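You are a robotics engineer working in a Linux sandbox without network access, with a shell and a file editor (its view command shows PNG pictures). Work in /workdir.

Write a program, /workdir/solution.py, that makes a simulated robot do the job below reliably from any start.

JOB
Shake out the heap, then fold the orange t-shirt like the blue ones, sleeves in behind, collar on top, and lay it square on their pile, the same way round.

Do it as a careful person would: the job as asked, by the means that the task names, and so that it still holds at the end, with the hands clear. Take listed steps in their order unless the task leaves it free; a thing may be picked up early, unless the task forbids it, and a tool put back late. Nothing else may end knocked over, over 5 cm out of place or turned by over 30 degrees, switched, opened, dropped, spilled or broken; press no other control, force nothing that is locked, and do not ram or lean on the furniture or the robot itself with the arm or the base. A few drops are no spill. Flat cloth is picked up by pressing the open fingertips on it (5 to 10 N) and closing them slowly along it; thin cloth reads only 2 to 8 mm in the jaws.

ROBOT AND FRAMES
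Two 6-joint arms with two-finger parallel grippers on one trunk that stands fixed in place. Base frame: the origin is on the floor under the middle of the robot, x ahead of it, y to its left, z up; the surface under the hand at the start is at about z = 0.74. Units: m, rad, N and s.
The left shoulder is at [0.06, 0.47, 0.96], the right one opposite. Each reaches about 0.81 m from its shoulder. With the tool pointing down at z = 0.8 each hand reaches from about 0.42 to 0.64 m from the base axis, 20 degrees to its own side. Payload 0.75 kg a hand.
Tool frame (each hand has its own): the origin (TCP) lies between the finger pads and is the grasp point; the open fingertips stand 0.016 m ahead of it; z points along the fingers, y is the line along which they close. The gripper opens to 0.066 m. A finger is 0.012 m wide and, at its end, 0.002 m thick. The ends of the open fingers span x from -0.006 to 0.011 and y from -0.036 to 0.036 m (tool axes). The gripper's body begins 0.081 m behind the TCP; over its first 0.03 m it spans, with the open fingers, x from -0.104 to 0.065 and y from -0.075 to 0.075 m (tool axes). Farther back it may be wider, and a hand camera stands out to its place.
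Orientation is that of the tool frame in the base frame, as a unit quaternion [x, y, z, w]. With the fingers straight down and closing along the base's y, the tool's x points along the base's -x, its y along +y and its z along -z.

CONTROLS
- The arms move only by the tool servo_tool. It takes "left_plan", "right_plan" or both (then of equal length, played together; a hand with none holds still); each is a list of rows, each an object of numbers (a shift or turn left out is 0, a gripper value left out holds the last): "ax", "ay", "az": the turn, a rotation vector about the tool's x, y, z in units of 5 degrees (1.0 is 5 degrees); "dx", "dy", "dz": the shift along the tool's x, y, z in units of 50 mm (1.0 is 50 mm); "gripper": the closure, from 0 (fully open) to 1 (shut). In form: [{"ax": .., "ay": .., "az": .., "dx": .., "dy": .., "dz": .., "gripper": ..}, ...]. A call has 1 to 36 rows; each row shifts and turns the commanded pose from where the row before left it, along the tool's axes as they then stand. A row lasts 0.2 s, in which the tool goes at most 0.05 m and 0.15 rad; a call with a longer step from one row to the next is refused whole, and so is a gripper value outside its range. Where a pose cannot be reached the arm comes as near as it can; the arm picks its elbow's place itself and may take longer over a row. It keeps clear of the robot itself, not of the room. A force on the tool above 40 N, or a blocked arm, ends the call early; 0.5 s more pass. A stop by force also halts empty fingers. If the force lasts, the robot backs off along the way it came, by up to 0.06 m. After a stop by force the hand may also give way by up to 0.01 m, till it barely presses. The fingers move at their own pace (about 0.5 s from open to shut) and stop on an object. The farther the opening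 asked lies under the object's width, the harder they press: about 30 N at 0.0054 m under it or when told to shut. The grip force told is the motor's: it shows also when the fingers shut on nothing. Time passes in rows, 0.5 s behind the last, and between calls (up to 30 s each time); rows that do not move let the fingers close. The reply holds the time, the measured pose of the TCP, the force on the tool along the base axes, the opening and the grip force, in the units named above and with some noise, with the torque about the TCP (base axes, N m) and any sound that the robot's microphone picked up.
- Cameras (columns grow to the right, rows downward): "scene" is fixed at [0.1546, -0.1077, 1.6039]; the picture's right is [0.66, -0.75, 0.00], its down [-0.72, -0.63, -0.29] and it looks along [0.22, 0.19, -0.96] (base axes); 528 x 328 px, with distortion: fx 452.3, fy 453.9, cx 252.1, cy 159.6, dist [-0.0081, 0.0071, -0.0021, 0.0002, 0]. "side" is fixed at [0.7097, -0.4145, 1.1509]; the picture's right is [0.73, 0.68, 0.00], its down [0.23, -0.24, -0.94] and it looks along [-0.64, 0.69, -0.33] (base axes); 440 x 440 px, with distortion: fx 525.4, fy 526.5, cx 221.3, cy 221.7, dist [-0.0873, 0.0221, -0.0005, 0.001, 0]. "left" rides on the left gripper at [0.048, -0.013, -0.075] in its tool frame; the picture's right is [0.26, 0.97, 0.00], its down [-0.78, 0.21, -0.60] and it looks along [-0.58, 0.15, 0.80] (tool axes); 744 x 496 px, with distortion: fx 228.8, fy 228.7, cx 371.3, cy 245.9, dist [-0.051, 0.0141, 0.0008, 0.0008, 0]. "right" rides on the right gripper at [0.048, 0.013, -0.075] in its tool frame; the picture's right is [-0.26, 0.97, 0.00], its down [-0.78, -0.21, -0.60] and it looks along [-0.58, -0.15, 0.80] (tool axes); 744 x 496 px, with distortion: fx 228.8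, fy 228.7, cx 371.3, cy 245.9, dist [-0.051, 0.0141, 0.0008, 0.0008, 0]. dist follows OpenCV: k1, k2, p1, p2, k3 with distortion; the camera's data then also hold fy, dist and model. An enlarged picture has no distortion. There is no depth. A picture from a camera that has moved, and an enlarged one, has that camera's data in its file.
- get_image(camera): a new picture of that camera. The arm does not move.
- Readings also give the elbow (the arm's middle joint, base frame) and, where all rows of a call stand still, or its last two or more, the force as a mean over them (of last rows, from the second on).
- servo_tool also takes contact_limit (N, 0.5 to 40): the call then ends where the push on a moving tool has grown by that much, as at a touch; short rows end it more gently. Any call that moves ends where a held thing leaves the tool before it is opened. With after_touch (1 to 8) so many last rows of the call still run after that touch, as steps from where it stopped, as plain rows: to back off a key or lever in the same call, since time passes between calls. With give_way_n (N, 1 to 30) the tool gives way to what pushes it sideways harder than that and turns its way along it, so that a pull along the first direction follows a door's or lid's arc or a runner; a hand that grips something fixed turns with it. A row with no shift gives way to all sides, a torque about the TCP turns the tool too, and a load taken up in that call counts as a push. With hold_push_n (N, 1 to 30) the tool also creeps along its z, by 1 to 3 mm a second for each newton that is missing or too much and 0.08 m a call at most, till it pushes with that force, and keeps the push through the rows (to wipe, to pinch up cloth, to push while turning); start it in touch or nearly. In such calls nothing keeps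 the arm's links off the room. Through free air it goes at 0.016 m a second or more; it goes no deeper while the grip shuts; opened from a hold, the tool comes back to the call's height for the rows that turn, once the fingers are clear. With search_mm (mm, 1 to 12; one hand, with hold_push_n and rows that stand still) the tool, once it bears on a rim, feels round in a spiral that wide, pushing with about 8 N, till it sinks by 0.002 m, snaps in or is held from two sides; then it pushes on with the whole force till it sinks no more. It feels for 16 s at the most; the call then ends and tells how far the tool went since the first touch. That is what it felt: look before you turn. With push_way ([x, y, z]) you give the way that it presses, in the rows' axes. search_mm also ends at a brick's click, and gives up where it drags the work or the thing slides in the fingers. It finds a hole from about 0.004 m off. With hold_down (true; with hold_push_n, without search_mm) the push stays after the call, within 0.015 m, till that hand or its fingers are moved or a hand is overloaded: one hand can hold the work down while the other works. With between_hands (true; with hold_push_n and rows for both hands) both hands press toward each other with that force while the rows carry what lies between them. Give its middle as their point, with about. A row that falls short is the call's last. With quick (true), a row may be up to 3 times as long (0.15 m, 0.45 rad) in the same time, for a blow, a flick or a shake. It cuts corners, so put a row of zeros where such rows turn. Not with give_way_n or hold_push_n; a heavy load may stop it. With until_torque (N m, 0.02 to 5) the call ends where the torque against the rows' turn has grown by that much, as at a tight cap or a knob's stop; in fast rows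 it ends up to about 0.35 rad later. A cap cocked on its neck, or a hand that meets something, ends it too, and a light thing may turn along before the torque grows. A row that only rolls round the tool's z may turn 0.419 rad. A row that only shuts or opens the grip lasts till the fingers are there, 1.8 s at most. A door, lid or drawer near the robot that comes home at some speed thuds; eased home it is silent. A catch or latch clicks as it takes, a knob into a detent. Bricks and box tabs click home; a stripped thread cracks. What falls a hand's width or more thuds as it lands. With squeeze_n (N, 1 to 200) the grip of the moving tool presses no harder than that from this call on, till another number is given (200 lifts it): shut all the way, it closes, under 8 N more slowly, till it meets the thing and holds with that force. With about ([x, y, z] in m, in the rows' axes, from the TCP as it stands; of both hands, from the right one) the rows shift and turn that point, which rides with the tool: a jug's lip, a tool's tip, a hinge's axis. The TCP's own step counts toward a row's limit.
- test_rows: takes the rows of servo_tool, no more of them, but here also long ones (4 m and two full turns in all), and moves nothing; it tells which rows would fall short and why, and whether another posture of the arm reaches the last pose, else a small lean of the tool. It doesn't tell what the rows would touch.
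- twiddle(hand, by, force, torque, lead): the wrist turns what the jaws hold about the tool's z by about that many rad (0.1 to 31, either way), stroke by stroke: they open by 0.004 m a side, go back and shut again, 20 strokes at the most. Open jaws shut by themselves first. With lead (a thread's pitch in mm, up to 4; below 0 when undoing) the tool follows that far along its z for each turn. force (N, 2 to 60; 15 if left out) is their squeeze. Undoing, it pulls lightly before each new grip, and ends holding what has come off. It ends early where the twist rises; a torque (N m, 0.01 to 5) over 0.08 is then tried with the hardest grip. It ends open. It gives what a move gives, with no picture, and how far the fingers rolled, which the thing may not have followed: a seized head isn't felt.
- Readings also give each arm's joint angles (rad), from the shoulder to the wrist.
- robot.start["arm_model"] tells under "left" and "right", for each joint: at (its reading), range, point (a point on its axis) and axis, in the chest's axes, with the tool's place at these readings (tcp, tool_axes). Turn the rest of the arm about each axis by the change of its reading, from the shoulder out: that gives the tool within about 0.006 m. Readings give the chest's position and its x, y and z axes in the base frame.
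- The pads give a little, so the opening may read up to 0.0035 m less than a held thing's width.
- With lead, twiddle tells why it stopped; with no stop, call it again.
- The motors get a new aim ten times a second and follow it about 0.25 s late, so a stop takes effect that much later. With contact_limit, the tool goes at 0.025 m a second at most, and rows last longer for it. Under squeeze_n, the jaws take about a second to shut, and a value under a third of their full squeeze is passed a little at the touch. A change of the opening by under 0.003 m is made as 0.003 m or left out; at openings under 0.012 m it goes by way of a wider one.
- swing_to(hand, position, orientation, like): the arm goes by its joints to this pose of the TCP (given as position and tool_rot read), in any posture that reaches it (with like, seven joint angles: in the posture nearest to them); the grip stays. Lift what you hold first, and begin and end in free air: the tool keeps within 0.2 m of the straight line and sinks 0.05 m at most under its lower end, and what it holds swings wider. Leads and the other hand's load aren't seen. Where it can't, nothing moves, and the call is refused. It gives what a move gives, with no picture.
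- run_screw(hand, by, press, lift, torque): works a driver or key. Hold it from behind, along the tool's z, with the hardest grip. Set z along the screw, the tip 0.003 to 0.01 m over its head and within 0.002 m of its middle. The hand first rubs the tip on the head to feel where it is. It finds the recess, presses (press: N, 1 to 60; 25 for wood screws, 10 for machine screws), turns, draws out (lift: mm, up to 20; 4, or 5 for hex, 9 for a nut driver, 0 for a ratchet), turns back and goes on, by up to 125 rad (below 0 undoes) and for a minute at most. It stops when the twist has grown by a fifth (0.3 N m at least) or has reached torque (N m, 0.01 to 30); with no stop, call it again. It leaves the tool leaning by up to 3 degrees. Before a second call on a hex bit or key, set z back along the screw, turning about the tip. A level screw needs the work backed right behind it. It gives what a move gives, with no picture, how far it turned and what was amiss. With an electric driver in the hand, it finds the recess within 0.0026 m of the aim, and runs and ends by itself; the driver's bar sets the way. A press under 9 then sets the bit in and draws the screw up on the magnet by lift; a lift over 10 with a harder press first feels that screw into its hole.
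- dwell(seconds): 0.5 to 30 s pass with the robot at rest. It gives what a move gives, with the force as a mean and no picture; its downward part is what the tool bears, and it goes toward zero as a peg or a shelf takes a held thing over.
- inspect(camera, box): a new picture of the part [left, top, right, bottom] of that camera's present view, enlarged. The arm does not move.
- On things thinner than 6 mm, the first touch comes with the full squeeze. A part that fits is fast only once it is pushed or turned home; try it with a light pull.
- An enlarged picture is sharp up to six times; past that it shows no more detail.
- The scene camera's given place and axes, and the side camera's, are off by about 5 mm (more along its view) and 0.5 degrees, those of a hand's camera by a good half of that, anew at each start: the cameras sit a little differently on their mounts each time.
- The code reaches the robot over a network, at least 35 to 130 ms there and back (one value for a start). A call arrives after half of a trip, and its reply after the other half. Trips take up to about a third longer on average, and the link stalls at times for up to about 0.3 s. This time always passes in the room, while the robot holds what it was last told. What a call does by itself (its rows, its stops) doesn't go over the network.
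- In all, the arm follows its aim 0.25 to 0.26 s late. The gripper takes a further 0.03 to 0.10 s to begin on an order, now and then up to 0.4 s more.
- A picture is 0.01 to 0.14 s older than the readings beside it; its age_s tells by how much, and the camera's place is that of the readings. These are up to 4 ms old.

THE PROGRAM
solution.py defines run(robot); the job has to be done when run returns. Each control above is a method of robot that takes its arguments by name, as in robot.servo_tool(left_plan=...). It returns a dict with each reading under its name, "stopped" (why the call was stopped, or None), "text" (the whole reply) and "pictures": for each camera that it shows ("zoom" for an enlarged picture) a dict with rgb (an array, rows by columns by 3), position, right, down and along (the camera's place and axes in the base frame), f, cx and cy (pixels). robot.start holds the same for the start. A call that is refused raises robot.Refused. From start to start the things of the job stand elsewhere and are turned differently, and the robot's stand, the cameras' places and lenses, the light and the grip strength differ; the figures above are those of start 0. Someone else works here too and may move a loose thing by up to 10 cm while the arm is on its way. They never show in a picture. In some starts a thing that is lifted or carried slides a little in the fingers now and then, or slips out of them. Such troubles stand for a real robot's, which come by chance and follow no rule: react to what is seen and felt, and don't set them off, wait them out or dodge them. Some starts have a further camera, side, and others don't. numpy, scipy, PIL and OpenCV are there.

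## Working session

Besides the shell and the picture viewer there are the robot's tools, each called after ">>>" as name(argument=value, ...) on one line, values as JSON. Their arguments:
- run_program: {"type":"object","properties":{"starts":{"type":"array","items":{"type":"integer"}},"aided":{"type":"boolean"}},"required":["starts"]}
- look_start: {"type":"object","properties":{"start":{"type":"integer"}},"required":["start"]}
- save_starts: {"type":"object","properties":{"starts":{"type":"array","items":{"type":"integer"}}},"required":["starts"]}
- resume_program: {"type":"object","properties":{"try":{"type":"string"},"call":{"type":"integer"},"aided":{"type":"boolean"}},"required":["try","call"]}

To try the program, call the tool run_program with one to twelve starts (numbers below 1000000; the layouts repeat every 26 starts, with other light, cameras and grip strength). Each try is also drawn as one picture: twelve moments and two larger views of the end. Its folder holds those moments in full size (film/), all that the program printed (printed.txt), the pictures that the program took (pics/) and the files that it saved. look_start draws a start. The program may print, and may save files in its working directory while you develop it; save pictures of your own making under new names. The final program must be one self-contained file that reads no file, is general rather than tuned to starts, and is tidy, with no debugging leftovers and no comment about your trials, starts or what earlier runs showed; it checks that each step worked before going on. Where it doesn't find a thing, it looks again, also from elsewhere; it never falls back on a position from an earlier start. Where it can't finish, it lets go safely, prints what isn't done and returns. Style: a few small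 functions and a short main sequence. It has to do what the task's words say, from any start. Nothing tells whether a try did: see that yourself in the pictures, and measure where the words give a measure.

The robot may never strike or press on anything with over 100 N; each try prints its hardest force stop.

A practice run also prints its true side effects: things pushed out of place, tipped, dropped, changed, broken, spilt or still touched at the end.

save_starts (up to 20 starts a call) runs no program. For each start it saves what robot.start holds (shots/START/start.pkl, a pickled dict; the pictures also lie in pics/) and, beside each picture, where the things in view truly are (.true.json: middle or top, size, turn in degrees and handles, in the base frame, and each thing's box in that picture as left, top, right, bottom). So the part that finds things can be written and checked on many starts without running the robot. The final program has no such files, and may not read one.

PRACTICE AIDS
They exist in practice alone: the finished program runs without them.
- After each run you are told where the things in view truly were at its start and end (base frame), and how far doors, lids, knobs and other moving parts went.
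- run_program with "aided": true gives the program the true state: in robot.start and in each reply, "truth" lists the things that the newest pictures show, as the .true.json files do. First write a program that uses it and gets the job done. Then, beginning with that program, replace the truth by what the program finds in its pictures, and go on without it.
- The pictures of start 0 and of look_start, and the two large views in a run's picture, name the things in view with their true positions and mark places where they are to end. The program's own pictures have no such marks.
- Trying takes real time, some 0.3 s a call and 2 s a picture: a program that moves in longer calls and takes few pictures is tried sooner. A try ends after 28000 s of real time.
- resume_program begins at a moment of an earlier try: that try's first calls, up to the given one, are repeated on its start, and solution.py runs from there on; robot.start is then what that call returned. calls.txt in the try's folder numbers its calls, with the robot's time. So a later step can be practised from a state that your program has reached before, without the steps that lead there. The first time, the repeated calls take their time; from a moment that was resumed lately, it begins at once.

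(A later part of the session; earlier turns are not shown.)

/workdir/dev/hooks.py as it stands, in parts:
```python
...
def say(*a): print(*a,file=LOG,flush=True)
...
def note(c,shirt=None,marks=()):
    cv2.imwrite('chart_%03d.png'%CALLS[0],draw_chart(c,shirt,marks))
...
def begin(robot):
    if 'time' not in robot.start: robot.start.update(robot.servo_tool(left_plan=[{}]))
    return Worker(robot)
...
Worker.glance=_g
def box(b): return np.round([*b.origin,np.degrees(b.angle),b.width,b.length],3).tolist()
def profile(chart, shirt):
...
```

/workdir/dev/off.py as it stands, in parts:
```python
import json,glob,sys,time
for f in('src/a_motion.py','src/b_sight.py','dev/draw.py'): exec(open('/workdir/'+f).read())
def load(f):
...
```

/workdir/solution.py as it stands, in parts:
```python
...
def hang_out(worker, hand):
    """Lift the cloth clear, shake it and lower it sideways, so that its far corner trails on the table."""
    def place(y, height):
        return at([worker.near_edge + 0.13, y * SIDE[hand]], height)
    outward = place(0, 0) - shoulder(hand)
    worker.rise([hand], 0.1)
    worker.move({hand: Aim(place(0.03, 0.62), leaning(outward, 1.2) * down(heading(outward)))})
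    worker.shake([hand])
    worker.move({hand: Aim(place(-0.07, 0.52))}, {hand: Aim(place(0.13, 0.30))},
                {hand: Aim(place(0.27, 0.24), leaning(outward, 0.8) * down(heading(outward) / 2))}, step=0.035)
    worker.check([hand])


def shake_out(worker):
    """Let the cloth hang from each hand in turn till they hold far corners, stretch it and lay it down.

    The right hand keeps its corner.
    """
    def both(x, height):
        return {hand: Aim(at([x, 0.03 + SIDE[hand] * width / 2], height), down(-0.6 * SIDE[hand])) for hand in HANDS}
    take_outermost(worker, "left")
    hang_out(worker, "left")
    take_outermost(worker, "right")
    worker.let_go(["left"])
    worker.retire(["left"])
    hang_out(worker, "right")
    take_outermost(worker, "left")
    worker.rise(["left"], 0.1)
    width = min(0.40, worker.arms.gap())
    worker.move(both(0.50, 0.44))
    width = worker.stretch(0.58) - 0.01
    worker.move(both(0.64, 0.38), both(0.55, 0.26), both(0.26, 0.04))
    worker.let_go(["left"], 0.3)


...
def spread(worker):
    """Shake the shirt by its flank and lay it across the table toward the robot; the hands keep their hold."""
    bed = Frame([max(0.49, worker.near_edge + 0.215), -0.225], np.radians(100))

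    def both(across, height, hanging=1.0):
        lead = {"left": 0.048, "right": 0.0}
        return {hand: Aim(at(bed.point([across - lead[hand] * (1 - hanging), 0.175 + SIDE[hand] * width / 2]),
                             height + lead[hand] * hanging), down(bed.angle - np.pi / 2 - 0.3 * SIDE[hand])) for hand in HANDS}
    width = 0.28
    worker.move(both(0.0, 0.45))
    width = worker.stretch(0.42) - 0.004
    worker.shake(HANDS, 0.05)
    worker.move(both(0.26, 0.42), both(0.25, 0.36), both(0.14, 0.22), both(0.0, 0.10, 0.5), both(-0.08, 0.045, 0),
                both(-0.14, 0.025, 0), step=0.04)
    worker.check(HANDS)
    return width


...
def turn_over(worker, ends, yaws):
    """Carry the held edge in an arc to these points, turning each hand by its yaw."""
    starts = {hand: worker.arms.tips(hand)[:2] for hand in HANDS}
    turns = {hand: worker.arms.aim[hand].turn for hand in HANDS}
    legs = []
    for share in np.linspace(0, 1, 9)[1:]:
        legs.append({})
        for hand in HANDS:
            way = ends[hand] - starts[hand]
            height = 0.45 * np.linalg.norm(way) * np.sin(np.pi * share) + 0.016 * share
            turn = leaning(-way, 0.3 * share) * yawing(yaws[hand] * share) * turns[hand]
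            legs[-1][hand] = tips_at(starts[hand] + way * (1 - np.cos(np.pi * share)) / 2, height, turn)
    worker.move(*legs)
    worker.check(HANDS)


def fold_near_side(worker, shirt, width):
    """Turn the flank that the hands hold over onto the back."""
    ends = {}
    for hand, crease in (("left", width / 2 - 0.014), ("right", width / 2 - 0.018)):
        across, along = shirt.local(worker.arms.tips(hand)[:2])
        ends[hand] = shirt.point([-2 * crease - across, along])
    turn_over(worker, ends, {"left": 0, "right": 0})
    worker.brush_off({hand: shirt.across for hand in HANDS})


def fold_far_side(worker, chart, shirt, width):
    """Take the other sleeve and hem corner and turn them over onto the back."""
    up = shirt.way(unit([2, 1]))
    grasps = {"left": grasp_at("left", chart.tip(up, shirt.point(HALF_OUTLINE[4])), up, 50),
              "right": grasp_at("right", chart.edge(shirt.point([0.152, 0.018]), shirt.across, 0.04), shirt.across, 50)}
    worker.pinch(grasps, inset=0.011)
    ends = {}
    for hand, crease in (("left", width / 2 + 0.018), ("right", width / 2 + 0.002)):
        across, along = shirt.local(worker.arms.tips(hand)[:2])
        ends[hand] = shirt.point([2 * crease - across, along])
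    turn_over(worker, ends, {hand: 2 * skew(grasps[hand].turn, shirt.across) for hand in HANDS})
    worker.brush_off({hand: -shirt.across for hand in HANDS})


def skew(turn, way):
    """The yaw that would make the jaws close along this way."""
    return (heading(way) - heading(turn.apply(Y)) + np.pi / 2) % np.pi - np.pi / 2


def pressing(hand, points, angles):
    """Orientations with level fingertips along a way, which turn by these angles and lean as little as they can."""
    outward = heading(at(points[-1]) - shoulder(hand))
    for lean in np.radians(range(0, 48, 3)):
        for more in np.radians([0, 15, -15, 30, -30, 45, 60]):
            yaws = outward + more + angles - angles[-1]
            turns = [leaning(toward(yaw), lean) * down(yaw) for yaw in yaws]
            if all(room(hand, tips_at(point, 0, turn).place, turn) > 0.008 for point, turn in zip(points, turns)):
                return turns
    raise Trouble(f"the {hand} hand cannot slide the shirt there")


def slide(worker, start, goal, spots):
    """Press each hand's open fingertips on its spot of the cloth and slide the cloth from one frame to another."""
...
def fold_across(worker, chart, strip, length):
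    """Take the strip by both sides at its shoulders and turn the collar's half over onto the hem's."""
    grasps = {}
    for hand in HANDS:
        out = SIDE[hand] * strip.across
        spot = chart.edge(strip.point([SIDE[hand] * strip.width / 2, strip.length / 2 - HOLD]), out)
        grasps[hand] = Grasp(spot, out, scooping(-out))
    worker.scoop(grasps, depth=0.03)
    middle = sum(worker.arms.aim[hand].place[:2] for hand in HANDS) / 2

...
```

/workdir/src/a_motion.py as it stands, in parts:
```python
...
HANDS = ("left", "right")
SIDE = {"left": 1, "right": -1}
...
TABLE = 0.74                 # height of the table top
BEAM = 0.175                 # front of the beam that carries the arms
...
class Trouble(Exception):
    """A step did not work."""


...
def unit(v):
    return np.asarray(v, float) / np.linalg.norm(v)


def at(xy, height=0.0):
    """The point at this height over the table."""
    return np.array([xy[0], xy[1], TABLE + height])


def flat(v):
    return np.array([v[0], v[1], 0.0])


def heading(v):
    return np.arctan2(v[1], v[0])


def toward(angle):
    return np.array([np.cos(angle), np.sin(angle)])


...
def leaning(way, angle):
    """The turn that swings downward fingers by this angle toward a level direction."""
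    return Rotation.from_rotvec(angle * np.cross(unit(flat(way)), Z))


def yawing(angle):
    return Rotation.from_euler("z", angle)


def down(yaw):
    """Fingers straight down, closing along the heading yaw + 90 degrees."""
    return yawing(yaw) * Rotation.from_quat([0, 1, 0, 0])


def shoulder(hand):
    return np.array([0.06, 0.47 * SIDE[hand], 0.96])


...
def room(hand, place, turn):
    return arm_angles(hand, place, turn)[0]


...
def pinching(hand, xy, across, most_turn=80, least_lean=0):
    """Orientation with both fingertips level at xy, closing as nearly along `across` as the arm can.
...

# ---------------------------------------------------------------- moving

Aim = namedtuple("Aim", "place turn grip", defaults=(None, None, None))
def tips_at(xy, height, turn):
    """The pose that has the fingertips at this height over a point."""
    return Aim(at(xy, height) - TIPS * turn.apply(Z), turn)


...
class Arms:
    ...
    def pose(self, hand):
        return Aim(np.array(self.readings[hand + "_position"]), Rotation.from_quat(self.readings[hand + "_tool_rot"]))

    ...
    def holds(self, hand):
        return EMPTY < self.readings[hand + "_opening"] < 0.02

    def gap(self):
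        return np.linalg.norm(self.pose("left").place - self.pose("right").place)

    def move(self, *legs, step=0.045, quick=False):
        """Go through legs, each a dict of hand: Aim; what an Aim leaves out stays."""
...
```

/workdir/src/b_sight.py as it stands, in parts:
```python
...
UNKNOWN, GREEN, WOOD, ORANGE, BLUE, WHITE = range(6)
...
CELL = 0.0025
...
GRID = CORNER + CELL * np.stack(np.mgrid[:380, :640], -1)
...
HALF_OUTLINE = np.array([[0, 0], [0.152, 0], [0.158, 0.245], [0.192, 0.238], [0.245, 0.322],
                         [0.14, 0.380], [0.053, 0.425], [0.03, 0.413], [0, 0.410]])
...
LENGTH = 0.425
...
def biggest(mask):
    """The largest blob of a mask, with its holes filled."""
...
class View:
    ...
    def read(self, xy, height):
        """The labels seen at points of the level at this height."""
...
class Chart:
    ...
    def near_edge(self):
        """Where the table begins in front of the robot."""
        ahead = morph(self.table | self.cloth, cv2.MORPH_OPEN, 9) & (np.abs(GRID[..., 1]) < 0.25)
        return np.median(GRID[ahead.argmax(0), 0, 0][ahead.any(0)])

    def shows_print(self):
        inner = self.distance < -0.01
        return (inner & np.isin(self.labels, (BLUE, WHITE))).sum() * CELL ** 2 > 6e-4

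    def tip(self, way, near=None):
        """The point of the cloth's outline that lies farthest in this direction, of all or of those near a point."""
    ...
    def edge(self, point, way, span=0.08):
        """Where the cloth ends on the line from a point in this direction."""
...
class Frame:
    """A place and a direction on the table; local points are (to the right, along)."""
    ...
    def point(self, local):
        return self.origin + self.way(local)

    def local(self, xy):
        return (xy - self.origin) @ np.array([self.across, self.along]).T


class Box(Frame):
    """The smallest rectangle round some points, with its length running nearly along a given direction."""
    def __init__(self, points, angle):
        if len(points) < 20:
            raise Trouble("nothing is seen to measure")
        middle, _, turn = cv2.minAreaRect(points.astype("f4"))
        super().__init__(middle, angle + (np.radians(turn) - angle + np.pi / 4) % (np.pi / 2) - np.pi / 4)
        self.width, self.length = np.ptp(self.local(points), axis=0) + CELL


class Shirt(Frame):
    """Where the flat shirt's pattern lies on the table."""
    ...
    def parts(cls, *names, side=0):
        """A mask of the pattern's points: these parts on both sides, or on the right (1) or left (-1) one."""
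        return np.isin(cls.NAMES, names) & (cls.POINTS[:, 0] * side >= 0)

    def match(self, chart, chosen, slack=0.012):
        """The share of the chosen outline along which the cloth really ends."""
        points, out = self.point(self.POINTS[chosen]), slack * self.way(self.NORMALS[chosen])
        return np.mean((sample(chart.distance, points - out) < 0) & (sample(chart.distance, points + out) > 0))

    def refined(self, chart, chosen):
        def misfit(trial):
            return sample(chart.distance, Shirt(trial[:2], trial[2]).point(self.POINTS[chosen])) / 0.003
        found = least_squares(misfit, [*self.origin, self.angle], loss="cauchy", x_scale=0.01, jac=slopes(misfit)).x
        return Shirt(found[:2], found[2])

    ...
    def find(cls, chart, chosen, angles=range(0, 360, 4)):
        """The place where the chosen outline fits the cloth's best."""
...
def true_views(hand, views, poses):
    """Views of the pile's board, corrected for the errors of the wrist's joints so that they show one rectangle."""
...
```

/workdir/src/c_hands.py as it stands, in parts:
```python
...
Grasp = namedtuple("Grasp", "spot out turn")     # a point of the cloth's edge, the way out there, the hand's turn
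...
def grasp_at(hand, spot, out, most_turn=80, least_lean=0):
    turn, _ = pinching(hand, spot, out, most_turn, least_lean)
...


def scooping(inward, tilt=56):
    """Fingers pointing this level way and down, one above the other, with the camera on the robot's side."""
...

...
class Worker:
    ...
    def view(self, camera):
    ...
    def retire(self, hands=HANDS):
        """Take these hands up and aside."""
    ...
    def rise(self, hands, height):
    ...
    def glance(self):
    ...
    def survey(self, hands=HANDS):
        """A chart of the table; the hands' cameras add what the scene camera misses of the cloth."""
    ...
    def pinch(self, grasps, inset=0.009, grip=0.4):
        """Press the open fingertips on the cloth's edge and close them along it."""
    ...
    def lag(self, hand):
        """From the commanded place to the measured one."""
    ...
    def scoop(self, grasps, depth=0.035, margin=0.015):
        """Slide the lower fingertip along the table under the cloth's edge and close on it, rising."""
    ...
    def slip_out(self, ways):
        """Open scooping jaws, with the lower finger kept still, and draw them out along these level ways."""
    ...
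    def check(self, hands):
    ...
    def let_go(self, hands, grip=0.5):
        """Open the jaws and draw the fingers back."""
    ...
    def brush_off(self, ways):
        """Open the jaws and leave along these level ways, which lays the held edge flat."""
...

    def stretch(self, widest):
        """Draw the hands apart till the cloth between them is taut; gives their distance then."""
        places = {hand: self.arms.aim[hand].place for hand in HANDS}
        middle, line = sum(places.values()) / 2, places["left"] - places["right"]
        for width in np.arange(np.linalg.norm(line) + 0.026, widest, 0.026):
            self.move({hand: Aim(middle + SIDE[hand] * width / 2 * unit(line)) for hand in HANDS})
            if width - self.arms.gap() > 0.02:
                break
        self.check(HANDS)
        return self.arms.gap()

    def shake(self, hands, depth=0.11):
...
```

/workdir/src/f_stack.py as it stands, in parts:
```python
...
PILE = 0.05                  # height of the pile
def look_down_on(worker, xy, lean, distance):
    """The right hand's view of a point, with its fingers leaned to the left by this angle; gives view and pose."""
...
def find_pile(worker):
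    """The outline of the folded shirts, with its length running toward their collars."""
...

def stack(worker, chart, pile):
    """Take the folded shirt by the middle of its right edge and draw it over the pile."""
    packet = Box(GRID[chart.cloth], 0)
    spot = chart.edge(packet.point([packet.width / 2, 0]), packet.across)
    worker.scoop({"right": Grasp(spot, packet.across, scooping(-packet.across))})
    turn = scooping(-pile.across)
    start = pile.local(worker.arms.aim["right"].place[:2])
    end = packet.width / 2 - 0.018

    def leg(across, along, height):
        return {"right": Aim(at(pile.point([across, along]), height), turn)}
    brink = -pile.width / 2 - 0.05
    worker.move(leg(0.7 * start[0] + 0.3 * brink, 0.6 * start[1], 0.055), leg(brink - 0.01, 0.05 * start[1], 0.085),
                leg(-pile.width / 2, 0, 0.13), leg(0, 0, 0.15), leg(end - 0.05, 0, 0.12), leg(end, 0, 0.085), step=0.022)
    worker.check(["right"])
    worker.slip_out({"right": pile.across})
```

View /workdir/t.png

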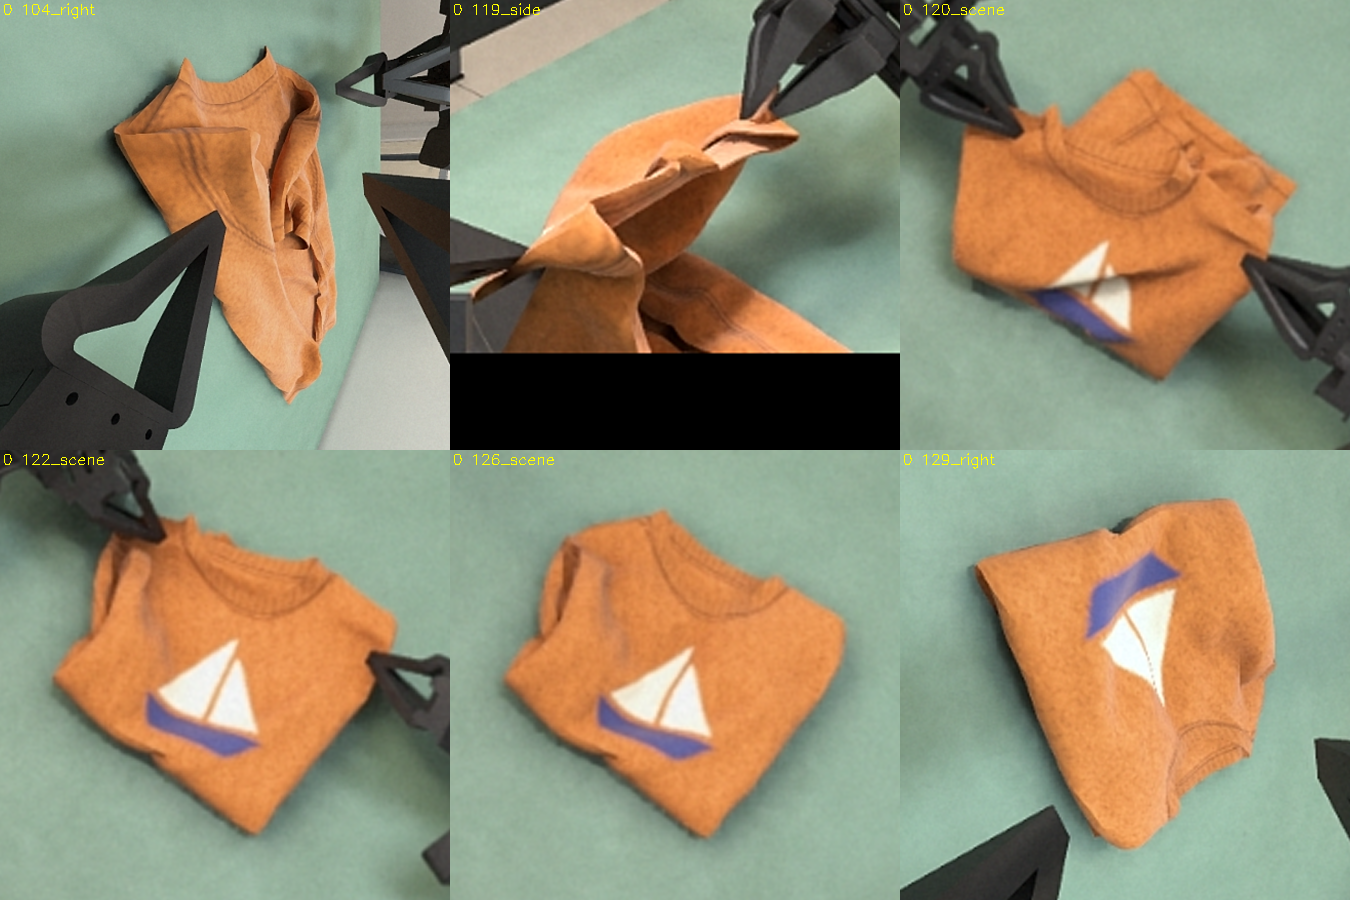

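```bash
cd /workdir; cat > src/d_open.py <<'E'


# ---------------------------------------------------------------- opening the shirt

FLANK = Shirt.parts("neck", "shoulder") | Shirt.parts("sleeve", "cuff", "side", side=1)
SPREAD = Shirt.parts("neck", "hem") | Shirt.parts("shoulder", "sleeve", "cuff", "side", side=1)


def take_tip(worker, hand, *ways):
    """Pinch the cloth's farthest tip in the first of these directions that the hand reaches, or on its own side."""
    for attempt in range(3):
        worker.retire([hand])
        chart = worker.glance()
        tips = [(chart.tip(way), way) for way in (*ways, np.array([0.0, SIDE[hand]]))]
        spot, way = next((tip for tip in tips if pinching(hand, *tip)[1] < 0.8), tips[-1])
        grasp = grasp_at(hand, spot, way)
        try:
            return worker.pinch({hand: grasp}, inset=0.014)
        except Trouble:
            worker.let_go([hand])
    raise Trouble(f"the {hand} hand gets no hold of the shirt")


def hang_out(worker, hand):
    """Lift the cloth clear, shake it and lower it sideways, so that its far corner trails on the table."""
    def place(y, height):
        return at([worker.near_edge + 0.13, y * SIDE[hand]], height)
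    outward = place(0, 0) - shoulder(hand)
    worker.rise([hand], 0.1)
    worker.move({hand: Aim(place(0.03, 0.62), leaning(outward, 1.2) * down(heading(outward)))})
    worker.shake([hand])
    worker.move({hand: Aim(place(-0.07, 0.52))}, {hand: Aim(place(0.13, 0.30))},
                {hand: Aim(place(0.27, 0.24), leaning(outward, 0.8) * down(heading(outward) / 2))}, step=0.035)
    worker.check([hand])


def shake_out(worker, shirt):
    """Let the cloth hang from each hand in turn till they hold far corners, stretch it and lay it down.

    The right hand keeps its corner.
    """
    def both(x, height):
        return {hand: Aim(at([x, 0.03 + SIDE[hand] * width / 2], height), down(-0.6 * SIDE[hand])) for hand in HANDS}
    take_tip(worker, "left", shirt.along)
    hang_out(worker, "left")
    take_tip(worker, "right")
    worker.let_go(["left"])
    worker.retire(["left"])
    hang_out(worker, "right")
    take_tip(worker, "left")
    worker.rise(["left"], 0.1)
    width = min(0.40, worker.arms.gap())
    worker.move(both(0.50, 0.44))
    width = worker.stretch(0.58) - 0.01
    worker.move(both(0.64, 0.38), both(0.55, 0.26), both(0.26, 0.04))
    worker.let_go(["left"], 0.3)
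    return Frame([0.4, 0], np.radians(30))


def take_flank(worker):
    """Get the far sleeve into the left hand and the hem's corner of the same side into the right."""
    chart = worker.survey([hand for hand in HANDS if not worker.arms.holds(hand)])
    shirt = Shirt.find(chart, FLANK, range(10, 152, 4))
    expect(shirt.match(chart, FLANK) > 0.55, "the shirt has not fallen open", chart, shirt, shirt.match(chart, FLANK))
    up, off, corner = shirt.way(unit([1, 2])), shirt.way(unit([1, -1])), shirt.point(HALF_OUTLINE[1])
    grasps = {"left": grasp_at("left", chart.edge(shirt.point([0.20, 0.347]), up, 0.04), up, 50)}
    if worker.arms.holds("right"):
        expect(np.linalg.norm(worker.arms.tips("right")[:2] - corner) < 0.08, "the right hand has not got the hem's corner", worker.arms.tips("right")[:2] - corner)
    else:
        grasps["right"] = grasp_at("right", chart.tip(off, corner), off)
    worker.pinch(grasps, inset=0.011)
    worker.rise(HANDS, 0.08)


def spread(worker):
    """Shake the shirt by its flank and lay it across the table toward the robot; the hands keep their hold."""
    bed = Frame([max(0.49, worker.near_edge + 0.215), -0.225], np.radians(100))

    def both(across, height, hanging=1.0):
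        lead = {"left": 0.048, "right": 0.0}
        return {hand: Aim(at(bed.point([across - lead[hand] * (1 - hanging), 0.175 + SIDE[hand] * width / 2]),
                             height + lead[hand] * hanging), down(bed.angle - np.pi / 2 - 0.3 * SIDE[hand])) for hand in HANDS}
    width = 0.28
    worker.move(both(0.0, 0.45))
    width = worker.stretch(0.42) - 0.004
    worker.shake(HANDS, 0.05)
    worker.move(both(0.26, 0.42), both(0.25, 0.36), both(0.14, 0.22), both(0.0, 0.10, 0.5), both(-0.08, 0.045, 0),
                both(-0.14, 0.025, 0), step=0.04)
    worker.check(HANDS)


def lay_flat(worker, _):
    """Spread the shirt on its face with its collar to the left, and fold its near side in."""
    take_flank(worker)
    spread(worker)
    chart = worker.glance()
    shirt = Shirt.find(chart, SPREAD, range(80, 124, 4))
    say('spread',shirt.origin.round(3),round(np.degrees(shirt.angle)),round(shirt.match(chart,SPREAD),2),chart.shows_print()); note(chart,shirt)
    if chart.shows_print() or shirt.match(chart, SPREAD) < 0.6:
        raise Trouble("the shirt does not lie flat on its face")
    fold_near_side(worker, shirt)
    return shirt
E
cat > src/e_fold.py <<'E'


# ---------------------------------------------------------------- folding

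STRIP = 0.174                # width after the sides are folded in; the last fold widens it a little
HOLD = 0.055                 # from the collar's top to where the hands take the strip


def turn_over(worker, ends, yaws):
    """Carry the held edge in an arc to these points, turning each hand by its yaw."""
    starts = {hand: worker.arms.tips(hand)[:2] for hand in HANDS}
    turns = {hand: worker.arms.aim[hand].turn for hand in HANDS}
    legs = []
    for share in np.linspace(0, 1, 9)[1:]:
        legs.append({})
        for hand in HANDS:
            way = ends[hand] - starts[hand]
            height = 0.45 * np.linalg.norm(way) * np.sin(np.pi * share) + 0.016 * share
            turn = leaning(-way, 0.3 * share) * yawing(yaws[hand] * share) * turns[hand]
            legs[-1][hand] = tips_at(starts[hand] + way * (1 - np.cos(np.pi * share)) / 2, height, turn)
    worker.move(*legs)
    worker.check(HANDS)


def fold_near_side(worker, shirt):
    """Turn the flank that the hands hold over onto the back."""
    ends = {hand: shirt.point([held - STRIP, shirt.local(worker.arms.tips(hand)[:2])[1]])
            for hand, held in (("left", 0.175), ("right", 0.132))}
    turn_over(worker, ends, {"left": 0, "right": 0})
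    worker.brush_off({hand: shirt.across for hand in HANDS})


def near_crease(chart, shirt):
    """The near side's outline as a line, across against along, and how far it strays from that line."""
    across, along = shirt.local(chart.outline).T
    chosen = (across < -0.04) & (along > 0.03) & (along < 0.36)
    if chosen.sum() < 30:
        raise Trouble("the shirt's near side is not in sight")
    line = np.poly1d(np.polyfit(along[chosen], across[chosen], 1))
    return line, np.abs(across - line(along))[chosen].max()


def skew(turn, way):
    """The yaw that would make the jaws close along this way."""
    return (heading(way) - heading(turn.apply(Y)) + np.pi / 2) % np.pi - np.pi / 2


def fold_far_side(worker, shirt):
    """Take the other sleeve and hem corner and turn them over onto the back."""
    chart = worker.survey()
    shirt = shirt.refined(chart, SPREAD)
    crease, stray = near_crease(chart, shirt)
    expect(not chart.shows_print() and shirt.match(chart, SPREAD) > 0.7, "the shirt does not lie flat on its face", chart, shirt, shirt.match(chart, SPREAD))
    expect(stray < 0.018 and np.abs(crease([0.03, 0.36]) + STRIP / 2).max() < 0.025, "the near side is not folded straight", stray, crease([0.03, 0.36]))
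    up = shirt.way(unit([2, 1]))
    grasps = {"left": grasp_at("left", chart.tip(up, shirt.point(HALF_OUTLINE[4])), up, 50),
              "right": grasp_at("right", chart.edge(shirt.point([0.152, 0.018]), shirt.across, 0.04), shirt.across, 50)}
    worker.pinch(grasps, inset=0.011)
    crease = near_crease(worker.glance(), shirt)[0]
    say('crease after pinch',crease([0.03, 0.36]).round(3))
    ends = {}
    for hand in HANDS:
        across, along = shirt.local(worker.arms.tips(hand)[:2])
        ends[hand] = shirt.point([2 * (crease(along) + STRIP) - across, along])
    turn_over(worker, ends, {hand: 2 * skew(grasps[hand].turn, shirt.across) for hand in HANDS})
    worker.brush_off({hand: -shirt.across for hand in HANDS})
    return shirt


def find_strip(worker, shirt):
    """The chart and outline of the shirt with both sides folded in."""
    chart = worker.survey()
    strip = Box(GRID[chart.cloth], shirt.angle)
    expect(abs(strip.width - STRIP - 0.008) < 0.028 and abs(strip.length - LENGTH) < 0.03 and strip.fill > 0.83
           and not chart.shows_print(), "the sides are not folded in neatly", box(strip))
    return chart, strip


def turn_strip(worker, shirt):
    """Slide the strip round so that its collar points at the robot."""
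    strip = find_strip(worker, shirt)[1]
    goal = Frame([max(0.44, worker.near_edge + 0.195), -0.05], np.pi)
    worker.slide(strip, goal, {"left": [0, 0.12], "right": [0, -0.12]})
    return goal


def fold_across(worker, shirt):
    """Take the strip by both sides at its shoulders and turn the collar's half over onto the hem's."""
    chart, strip = find_strip(worker, shirt)
    grasps = {}
    for hand in HANDS:
        out = SIDE[hand] * strip.across
        spot = chart.edge(strip.point([SIDE[hand] * strip.width / 2, strip.length / 2 - HOLD]), out)
        grasps[hand] = Grasp(spot, out, scooping(-out))
    worker.scoop(grasps, depth=0.03)
    middle = sum(worker.arms.aim[hand].place[:2] for hand in HANDS) / 2

    def leg(ahead, height, roll, tilt=70, swing=0.0):
        return {hand: Aim(at(middle - ahead * strip.along + width / 2 * grasps[hand].out, height),
                          yawing(swing * SIDE[hand]) * scooping(-grasps[hand].out, tilt) * yawing(-SIDE[hand] * np.radians(roll)))
                for hand in HANDS}
    back = BEAM + 0.09 - middle[0]
    width = worker.arms.gap()
    worker.move(leg(back / 2, 0.05, 10, 58), leg(back, 0.09, 40), step=0.03)
    width = worker.stretch(strip.width + 0.025, 0.014)
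    say('width',width)
    worker.move(leg(back + 0.03, 0.11, 80), leg(back + 0.10, 0.115, 115), leg(back + 0.19, 0.11, 135), step=0.03)
    worker.check(HANDS)
    hem = worker.glance().edge(strip.point([0, 0.08 - strip.length / 2]), -strip.along, 0.12)
    span = (middle - hem) @ strip.along + 0.035 - HOLD
    say('span',span,'hem',hem)
    worker.move(leg(span - 0.05, 0.09, 145, 66, 0.1), leg(span - 0.01, 0.055, 145, 60, 0.15), leg(span, 0.03, 145, 52, 0.15), step=0.03)
    worker.check(HANDS)
    worker.slip_out({hand: grasp.out for hand, grasp in grasps.items()})
    return Frame(strip.origin, strip.angle - np.pi)
E
python3 - <<'E'
s=open('src/f_stack.py').read()
s=s[:s.index('def stack(')]+'''def find_packet(worker, shirt):
    """The chart and outline of the folded shirt."""
    chart = worker.survey()
    packet = Box(GRID[chart.cloth], shirt.angle)
    expect(abs(packet.width - 0.189) < 0.05 and abs(packet.length - 0.229) < 0.04 and packet.fill > 0.8
           and chart.shows_print(), "the shirt is not folded neatly", box(packet))
    return chart, packet


def stack(worker, shirt):
    """Line the folded shirt up with the pile, take it by the middle of its right edge and draw it over the pile."""
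    chart, packet = find_packet(worker, shirt)
    pile = find_pile(worker)
    say('PILE',box(pile))
    goal = Frame(pile.point([min(-0.3, pile.local(np.array([0.45, -0.09]))[0]), 0]), pile.angle)
    worker.slide(packet, goal, {hand: [-SIDE[hand] * 0.065, 0] for hand in HANDS})
    chart, packet = find_packet(worker, goal)
    spot = chart.edge(packet.point([packet.width / 2, 0]), packet.across)
    worker.scoop({"right": Grasp(spot, packet.across, scooping(-packet.across))})
    turn = scooping(-pile.across)
    start = pile.local(worker.arms.aim["right"].place[:2])
    end = packet.width / 2 - 0.018

    def leg(across, along, height):
        return {"right": Aim(at(pile.point([across, along]), height), turn)}
    brink = -pile.width / 2 - 0.05
    worker.move(leg(0.7 * start[0] + 0.3 * brink, 0.6 * start[1], 0.055), leg(brink - 0.01, 0.05 * start[1], 0.085),
                leg(-pile.width / 2, 0, 0.13), leg(0, 0, 0.15), leg(end - 0.05, 0, 0.12), leg(end, 0, 0.085), step=0.022)
    worker.check(["right"])
    worker.view('right')
    worker.slip_out({"right": pile.across})
    return pile


def review(worker, pile):
    """Look at the pile from above."""
    looks = [look_down_on(worker, pile.origin, lean, 0.33) for lean in (0.44, -0.44, 0)]
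    views, board = true_views("right", *zip(*looks[::-1]))
    packet = Box(GRID[biggest(views[0].read(GRID, PILE + 0.01) == ORANGE)], pile.angle)
    say('END',box(packet),'off',pile.local(packet.origin).round(3))
    look_down_on(worker, pile.origin, 0.9, 0.22)
    worker.retire()
    return packet
'''
open('src/f_stack.py','w').write(s)

s=open('src/a_motion.py').read()
s=s.replace('''    """A step did not work."""
''','''    """A step did not work, but may if it is tried again."""


class Untidy(Trouble):
    """The shirt does not lie as a step needs it."""


def expect(fact, complaint, *_):
    if not fact:
        raise Untidy(complaint)
''')
s=s.replace('''# ---------------------------------------------------------------- moving
''','''def pressing(hand, points, angles):
    """Orientations with level fingertips along a way, which turn by these angles and lean as little as they can."""
    outward = heading(at(points[-1]) - shoulder(hand))
    for lean in np.radians(range(24, 48, 3)):
        for more in np.radians([30, 15, 45, 0, 60, -15, -30]):
            turns = [leaning(toward(yaw), lean) * down(yaw) for yaw in outward - SIDE[hand] * more + angles - angles[-1]]
            if all(room(hand, tips_at(point, 0, turn).place, turn) > 0.008 for point, turn in zip(points, turns)):
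                return turns
    raise Trouble(f"the {hand} hand cannot slide the shirt there")


# ---------------------------------------------------------------- moving
''')
open('src/a_motion.py','w').write(s)

s=open('src/b_sight.py').read()
s=s.replace('''        self.width, self.length = np.ptp(self.local(points), axis=0) + CELL
''','''        self.width, self.length = np.ptp(self.local(points), axis=0) + CELL
        self.fill = len(points) * CELL ** 2 / (self.width * self.length)
''')
open('src/b_sight.py','w').write(s)

s=open('src/c_hands.py').read()
s=s.replace('''    def stretch(self, widest):''','''    def release(self):
        """Lower what the hands hold to the table and let go of it."""
        held = [hand for hand in HANDS if self.arms.holds(hand) and self.arms.tips(hand)[2] > TABLE + 0.2]
        if held:
            self.move({hand: Aim(at([self.near_edge + 0.17, 0.12 * SIDE[hand]], 0.15), down(-0.6 * SIDE[hand])) for hand in held})
        self.let_go(HANDS, 0.0)

    def slide(self, start, goal, spots):
        """Press each hand's open fingertips on its spot of the cloth and slide the cloth from one frame to another."""
        shares = np.linspace(0, 1, 10)
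        angles = start.angle + shares * (goal.angle - start.angle)
        frames = [Frame(start.origin + share * (goal.origin - start.origin), angle) for share, angle in zip(shares, angles)]
        points = {hand: [frame.point(spot) for frame in frames] for hand, spot in spots.items()}
        turns = {hand: pressing(hand, points[hand], angles) for hand in spots}

        def leg(i, height):
            return {hand: tips_at(points[hand][i], height, turns[hand][i])._replace(grip=0.0) for hand in spots}
        self.move(leg(0, 0.12), step=0.09, quick=True)
        self.move(leg(0, 0.04), leg(0, -0.004), step=0.025)
        lags = {hand: self.lag(hand) for hand in spots}
        self.move(*[leg(i, -0.004) for i in range(1, len(shares))], step=0.025)
        self.move({hand: Aim(self.arms.aim[hand].place - flat(self.lag(hand) - lags[hand])) for hand in spots})
        self.move({hand: Aim(self.arms.pose(hand).place + 0.07 * Z) for hand in spots})

    def stretch(self, widest, step=0.026):''')
s=s.replace('np.arange(np.linalg.norm(line) + 0.026, widest, 0.026)','np.arange(np.linalg.norm(line) + step, widest, step)')
open('src/c_hands.py','w').write(s)

s=open('dev/hooks.py').read()
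s=s.replace("b.width,b.length]","b.width,b.length,b.fill]")
s+='''def expect(fact,complaint,*more):
    if more and isinstance(more[0],Chart): note(more[0],more[1]); more=more[2:]
    say('  ok:' if fact else '  NO:',complaint,*[np.round(m,3) for m in more])
    if not fact: raise Untidy(complaint)
'''
open('dev/hooks.py','w').write(s)
E
cat > dev/p1.py <<'E'
STEPS = (shake_out, lay_flat, fold_far_side, turn_strip, fold_across, stack, review)
def steps(w,index,shirt,limit):
    misses=0
    while index<len(STEPS) and w.arms.readings['time']<limit+25*index:
        say('STEP',STEPS[index].__name__,CALLS[0],'t=%.0f'%w.arms.readings['time'])
        try:
            shirt=STEPS[index](w,shirt); index+=1; misses=0
        except Trouble as e:
            say('TROUBLE',e); misses+=1
            if index==6: return
            try: w.release()
            except Trouble as e2: say('TROUBLE2',e2)
            if isinstance(e,Untidy) or misses==3: index=min(1,max(0,index-1)); misses=0
E
cat > dev/p2.py <<'E'
def run(robot):
    w=begin(robot); w.near_edge=w.survey().near_edge(); say('edge',w.near_edge)
    steps(w,0,Frame([0.4,0],np.pi/2),130)
E
cat > dev/p3.py <<'E'
def run(robot):
    w=begin(robot); w.near_edge=0.195
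    steps(w,2,Shirt([0.47,-0.24],np.radians(103)),90)
E
./mk dev/p1.py dev/p3.py
```

```text
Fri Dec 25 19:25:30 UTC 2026
```

>>> resume_program(try="036_start0", call=63)

```text
start 0: the program ran to its end; ended at 196 s after 90 calls; force stops 0; side effects: none; picture: runs/045_start0/film.png
truly, at the start (base frame, m): orange t-shirt middle [0.346, -0.042, 0.774], its own corners (two of the hem, then the upper outer ends) [[0.277, -0.037, 0.742], [0.333, -0.042, 0.741], [0.367, -0.138, 0.741], [0.293, 0.044, 0.745]], the middle of its top edge [0.437, -0.055, 0.742], 21% lying open
truly, at the end (base frame, m): orange t-shirt middle [0.412, -0.487, 0.81], its own corners (two of the hem, then the upper outer ends) [[0.508, -0.411, 0.788], [0.466, -0.495, 0.807], [0.468, -0.521, 0.809], [0.367, -0.463, 0.805]], the middle of its top edge [0.502, -0.483, 0.791], 25% lying open; folded blue t-shirt middle [0.413, -0.508, 0.779], turned -89.0 degrees; folded blue t-shirt middle [0.423, -0.504, 0.758], turned -91.0 degrees; pile board middle [0.418, -0.503, 0.744], turned -90.0 degrees
```

```bash
cd /workdir; D=$(ls -d runs/* | tail -1); ./brief $(basename $D | cut -c1-3); ./zoom 400 4 $(ls $D/pics/*scene.png) $(ls $D/pics/*right.png | tail -5)
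```

```text
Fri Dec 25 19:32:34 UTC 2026
== /workdir/runs/045_start0
STEP fold_far_side 0 t=95
  survey: area 0.105 print False blind 0 cam {'left': [0.0, 0.0, 0.0], 'right': [0.0, 0.0, 0.0]} real 109
  ok: the shirt does not lie flat on its face 0.849
  ok: the near side is not folded straight 0.004 [-0.085 -0.098]
  edge shift left 0 spot [0.62  0.105] lean 27 off 0
  edge shift right 11 spot [ 0.606 -0.189] lean 24 off 10
crease after pinch [-0.069 -0.092]
STEP turn_strip 12 t=108
  survey: area 0.069 print False blind 0 cam {'left': [0.0, 0.0, 0.0], 'right': [0.0, 0.0, 0.0]} real 151
  ok: the sides are not folded in neatly [ 4.20000e-01 -3.50000e-02  1.07913e+02  1.82000e-01  4.18000e-01
  9.02000e-01]
STEP fold_across 19 t=118
  survey: area 0.067 print False blind 0 cam {'left': [0.0, 0.0, 0.0], 'right': [0.0, 0.0, 0.0]} real 184
  ok: the sides are not folded in neatly [ 4.42000e-01 -5.50000e-02  1.71973e+02  1.78000e-01  4.15000e-01
  9.09000e-01]
  edge shift left -10 spot [0.303 0.051] lean 56 off 56
  edge shift right 25 spot [ 0.28  -0.115] lean 56 off 56
width 0.18665778847934528
span 0.2862515708894506 hem [ 0.59122541 -0.07571771]
STEP stack 42 t=145
  survey: area 0.036 print True blind 0 cam {'left': [0.0, 0.0, 0.0], 'right': [0.0, 0.0, 0.0]} real 270
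  ok: the shirt is not folded neatly [ 0.521 -0.082  1.469  0.193  0.222  0.848]
PILE [0.405, -0.504, 1.469, 0.183, 0.219, 0.907]
  survey: area 0.036 print True blind 0 cam {'left': [0.0, 0.0, 0.0], 'right': [0.0, 0.0, 0.0]} real 313
  ok: the shirt is not folded neatly [ 0.386 -0.091  0.     0.19   0.215  0.892]
  edge shift right 18 spot [ 0.386 -0.18 ] lean 56 off 56
STEP review 77 t=186
END [0.412, -0.496, 1.273, 0.218, 0.188, 0.835] off [-0.008  0.006]
```

View /workdir/t.png

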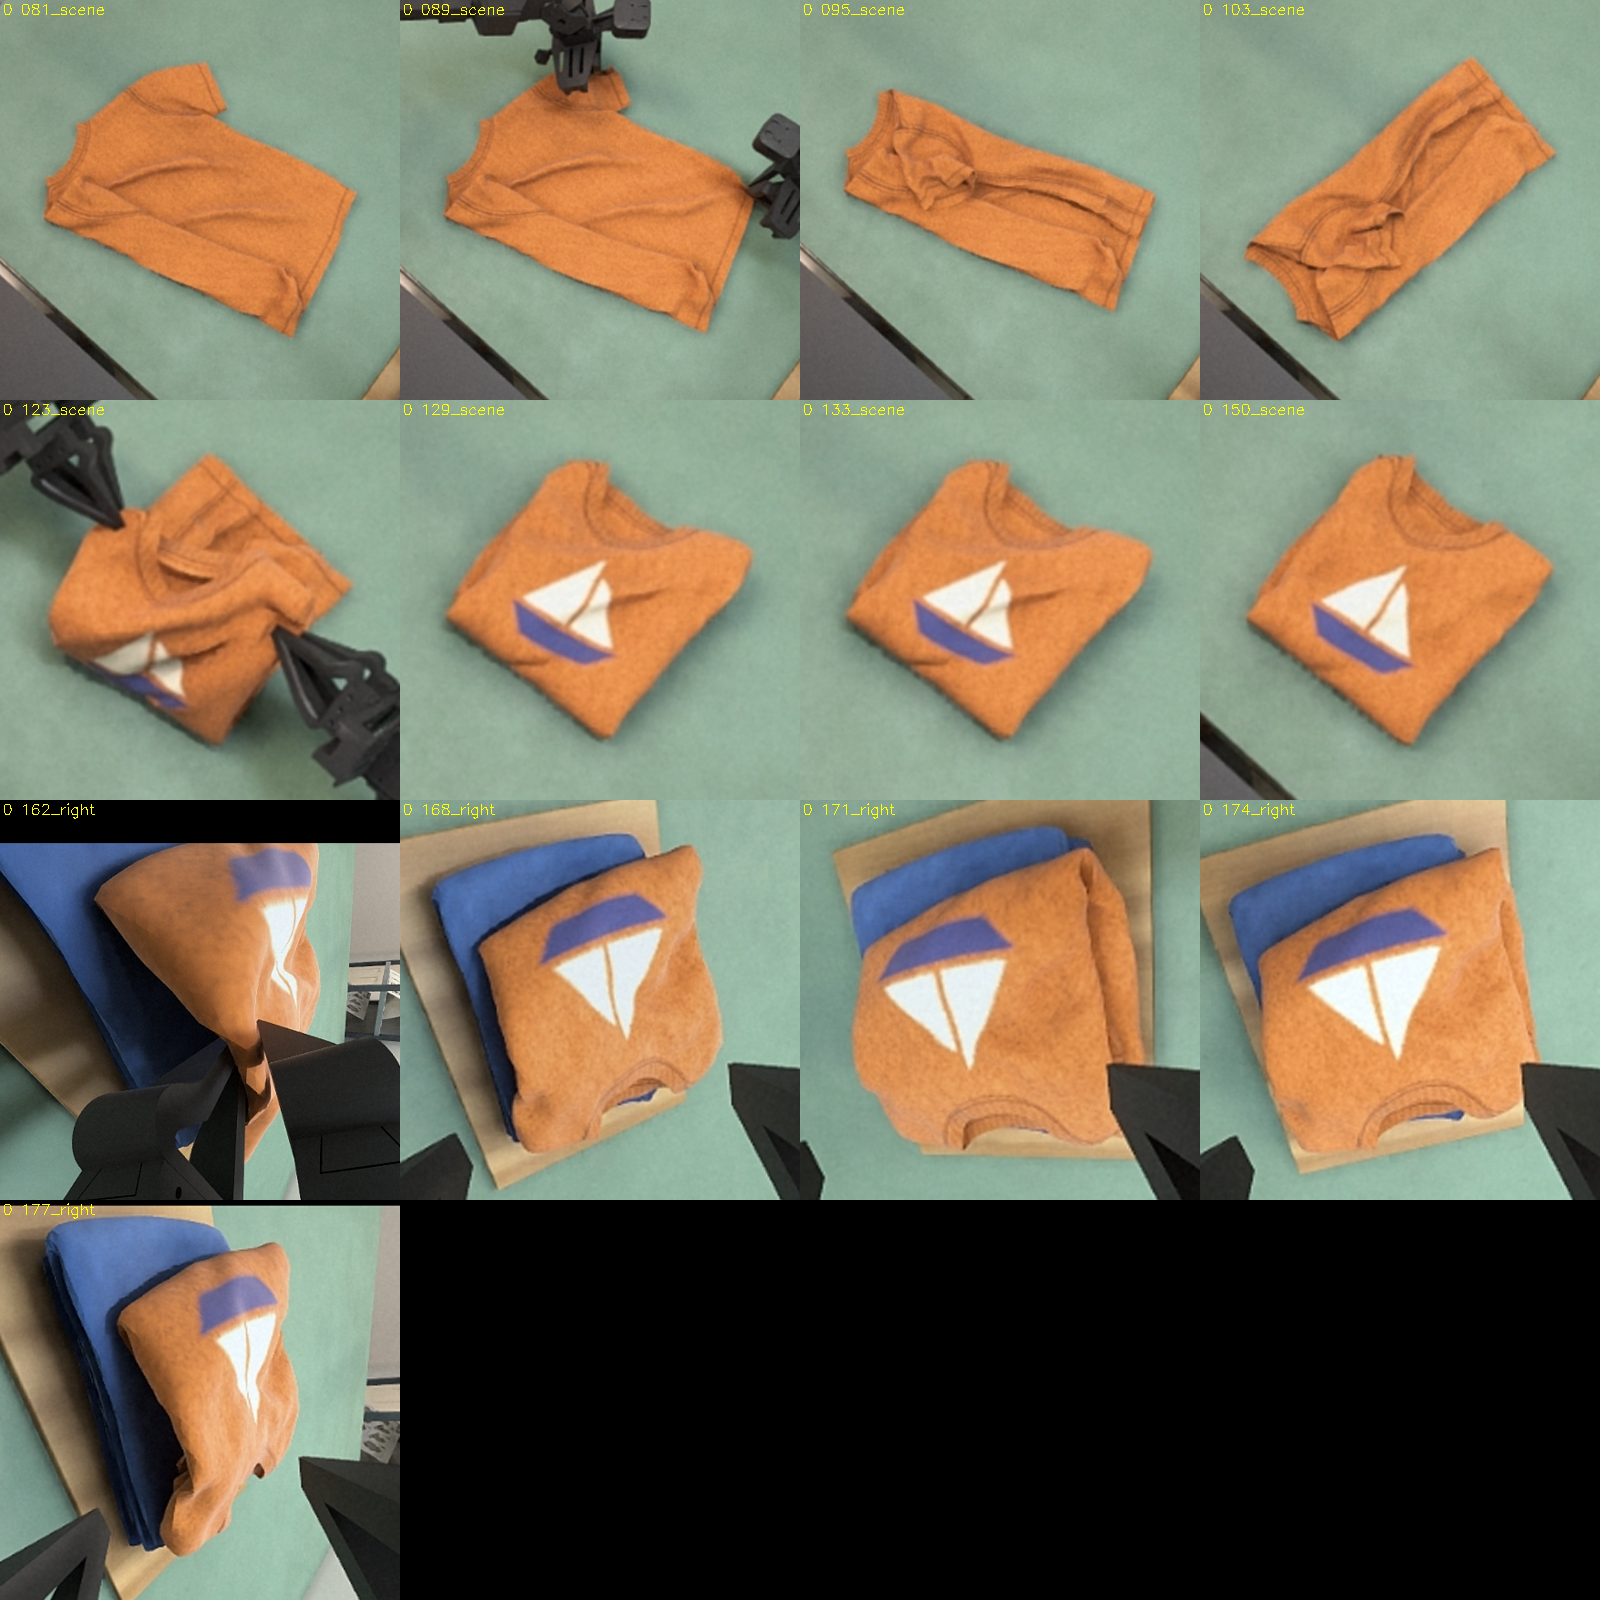

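```bash
cd /workdir; grep -n "" runs/045_start0/log.txt | sed -n '/STEP stack/,$p' | sed -E 's/ F=\[[^]]*\]//g' | cut -c1-170 | grep -v look_down; cat > dev/p4.py <<'E'
def run(robot):
    w=begin(robot); w.near_edge=0.195; worker=w
    pile=Frame([0.405,-0.504],np.radians(1.0)); pile.width=0.189
    chart, packet = find_packet(worker, pile)
    spot = chart.edge(packet.point([packet.width / 2, 0]), packet.across)
    worker.scoop({"right": Grasp(spot, packet.across, scooping(-packet.across))})
    carry(worker,packet,pile)
    review(w,pile)
E
cat > dev/c1.py <<'E'
def carry(worker,packet,pile):
    turn = scooping(-pile.across)
    start = pile.local(worker.arms.aim["right"].place[:2])
    end = packet.width / 2 - 0.005
    def leg(across, along, height, tilt=56):
        return {"right": Aim(at(pile.point([across, along]), height), scooping(-pile.across,tilt))}
    edge = -pile.width / 2
    worker.move(leg(0.7 * start[0] + 0.3 * edge, 0.5 * start[1], 0.04), leg(edge - 0.07, 0, 0.05), step=0.022)
    worker.view('right'); worker.view('scene')
    worker.move(leg(edge - 0.02, 0, 0.10), leg(edge + 0.02, 0, 0.115), step=0.022)
    worker.view('right'); worker.view('scene')
    worker.move(leg(edge + 0.06, 0, 0.10), leg(edge + 0.09, 0, 0.075), step=0.022)
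    worker.view('right')
    worker.move(leg(end + 0.015, 0, 0.072), leg(end, 0, 0.068), step=0.022)
    worker.check(["right"])
    worker.view('right')
    worker.slip_out({"right": pile.across})
E
./mk dev/c1.py dev/p4.py; grep -n "" runs/045_start0/calls.txt | sed -n '122,135p'
```

```text
53:STEP stack 42 t=145
54:43 [retire<survey] t=148.4 l:[0.439, 0.356, 1.151] e=[-1, -4, 1] o=65.9 r:[0.438, -0.356, 1.155] e=[-2, 4, 5] o=65.5 
55:  survey: area 0.036 print True blind 0 cam {'left': [0.0, 0.0, 0.0], 'right': [0.0, 0.0, 0.0]} real 270
56:  ok: the shirt is not folded neatly [ 0.521 -0.082  1.469  0.193  0.222  0.848]
65:PILE [0.405, -0.504, 1.469, 0.183, 0.219, 0.907]
66:58 [slide<stack] t=159.2 l:[0.51, -0.016, 0.886] e=[-5, -5, 11] o=65.9 r:[0.521, -0.15, 0.889] e=[1, 2, 15] o=65.5 
67:59 [slide<stack] t=161.0 l:[0.515, -0.02, 0.771] e=[-1, -9, 20] o=65.9 r:[0.528, -0.146, 0.77] e=[8, 7, 19] o=65.5 
68:60 [slide<stack] t=163.4 l:[0.405, -0.025, 0.77] e=[16, -4, 19] o=65.5 r:[0.411, -0.159, 0.766] e=[17, 4, 16] o=65.5 
69:61 [slide<stack] t=164.1 l:[0.39, -0.029, 0.77] e=[17, -3, 19] o=65.5 r:[0.403, -0.158, 0.766] e=[18, 2, 15] o=65.5 
70:62 [slide<stack] t=165.3 l:[0.382, -0.03, 0.832] e=[-8, 0, -8] o=65.9 r:[0.4, -0.155, 0.836] e=[-3, 3, 0] o=65.5 
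71:63 [retire<survey] t=167.4 l:[0.437, 0.357, 1.159] e=[-3, -3, 9] o=65.9 r:[0.434, -0.358, 1.16] e=[-6, 2, 10] o=65.5 
72:  survey: area 0.036 print True blind 0 cam {'left': [0.0, 0.0, 0.0], 'right': [0.0, 0.0, 0.0]} real 313
73:  ok: the shirt is not folded neatly [ 0.386 -0.091  0.     0.19   0.215  0.892]
74:65 [scoop<stack] t=168.9 r:[0.39, -0.186, 0.903] e=[4, 3, 15] o=65.5 
75:66 [scoop<stack] t=170.0 r:[0.393, -0.186, 0.828] e=[7, 3, 15] o=65.5 
76:  edge shift right 18 spot [ 0.386 -0.18 ] lean 56 off 56
77:68 [scoop<stack] t=171.8 r:[0.384, -0.205, 0.772] e=[5, 5, 12] o=65.5 
78:69 [touch<scoop] t=172.5 r:[0.384, -0.205, 0.768] e=[5, 5, 12] o=65.5 
79:70 [touch<scoop] t=173.2 r:[0.384, -0.205, 0.767] e=[5, 5, 14] o=65.1 
80:71 [touch<scoop] t=174.0 r:[0.384, -0.205, 0.766] e=[5, 5, 18] o=64.0 
81:72 [scoop<stack] t=176.0 r:[0.385, -0.158, 0.772] e=[5, 2, 12] o=65.5 
82:73 [shut<scoop] t=177.7 r:[0.387, -0.171, 0.758] e=[8, 8, 14] o=7.4 
83:74 [stack<steps] t=183.1 r:[0.417, -0.569, 0.834] e=[9, 12, 9] o=7.4 
84:76 [slip_out<stack] t=185.0 r:[0.419, -0.618, 0.844] e=[10, 11, 8] o=26.1 
85:77 [rise<slip_out] t=185.9 r:[0.415, -0.619, 0.913] e=[6, 10, -3] o=26.1 
86:STEP review 77 t=186
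93:END [0.412, -0.496, 1.273, 0.218, 0.188, 0.835] off [-0.008  0.006]
96:90 [retire<review] t=196.2 r:[0.436, -0.357, 1.155] e=[-5, 3, 5] o=65.9 
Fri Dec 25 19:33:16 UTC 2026
122:122 161.0 s servo_tool
123:123 163.4 s servo_tool
124:124 164.1 s servo_tool
125:125 165.3 s servo_tool
126:126 167.4 s servo_tool
127:127 167.5 s get_image
128:128 168.9 s servo_tool
129:129 170.0 s servo_tool
130:130 170.1 s get_image
131:131 171.8 s servo_tool
132:132 172.5 s servo_tool
133:133 173.2 s servo_tool
134:134 174.0 s servo_tool
135:135 176.0 s servo_tool
```

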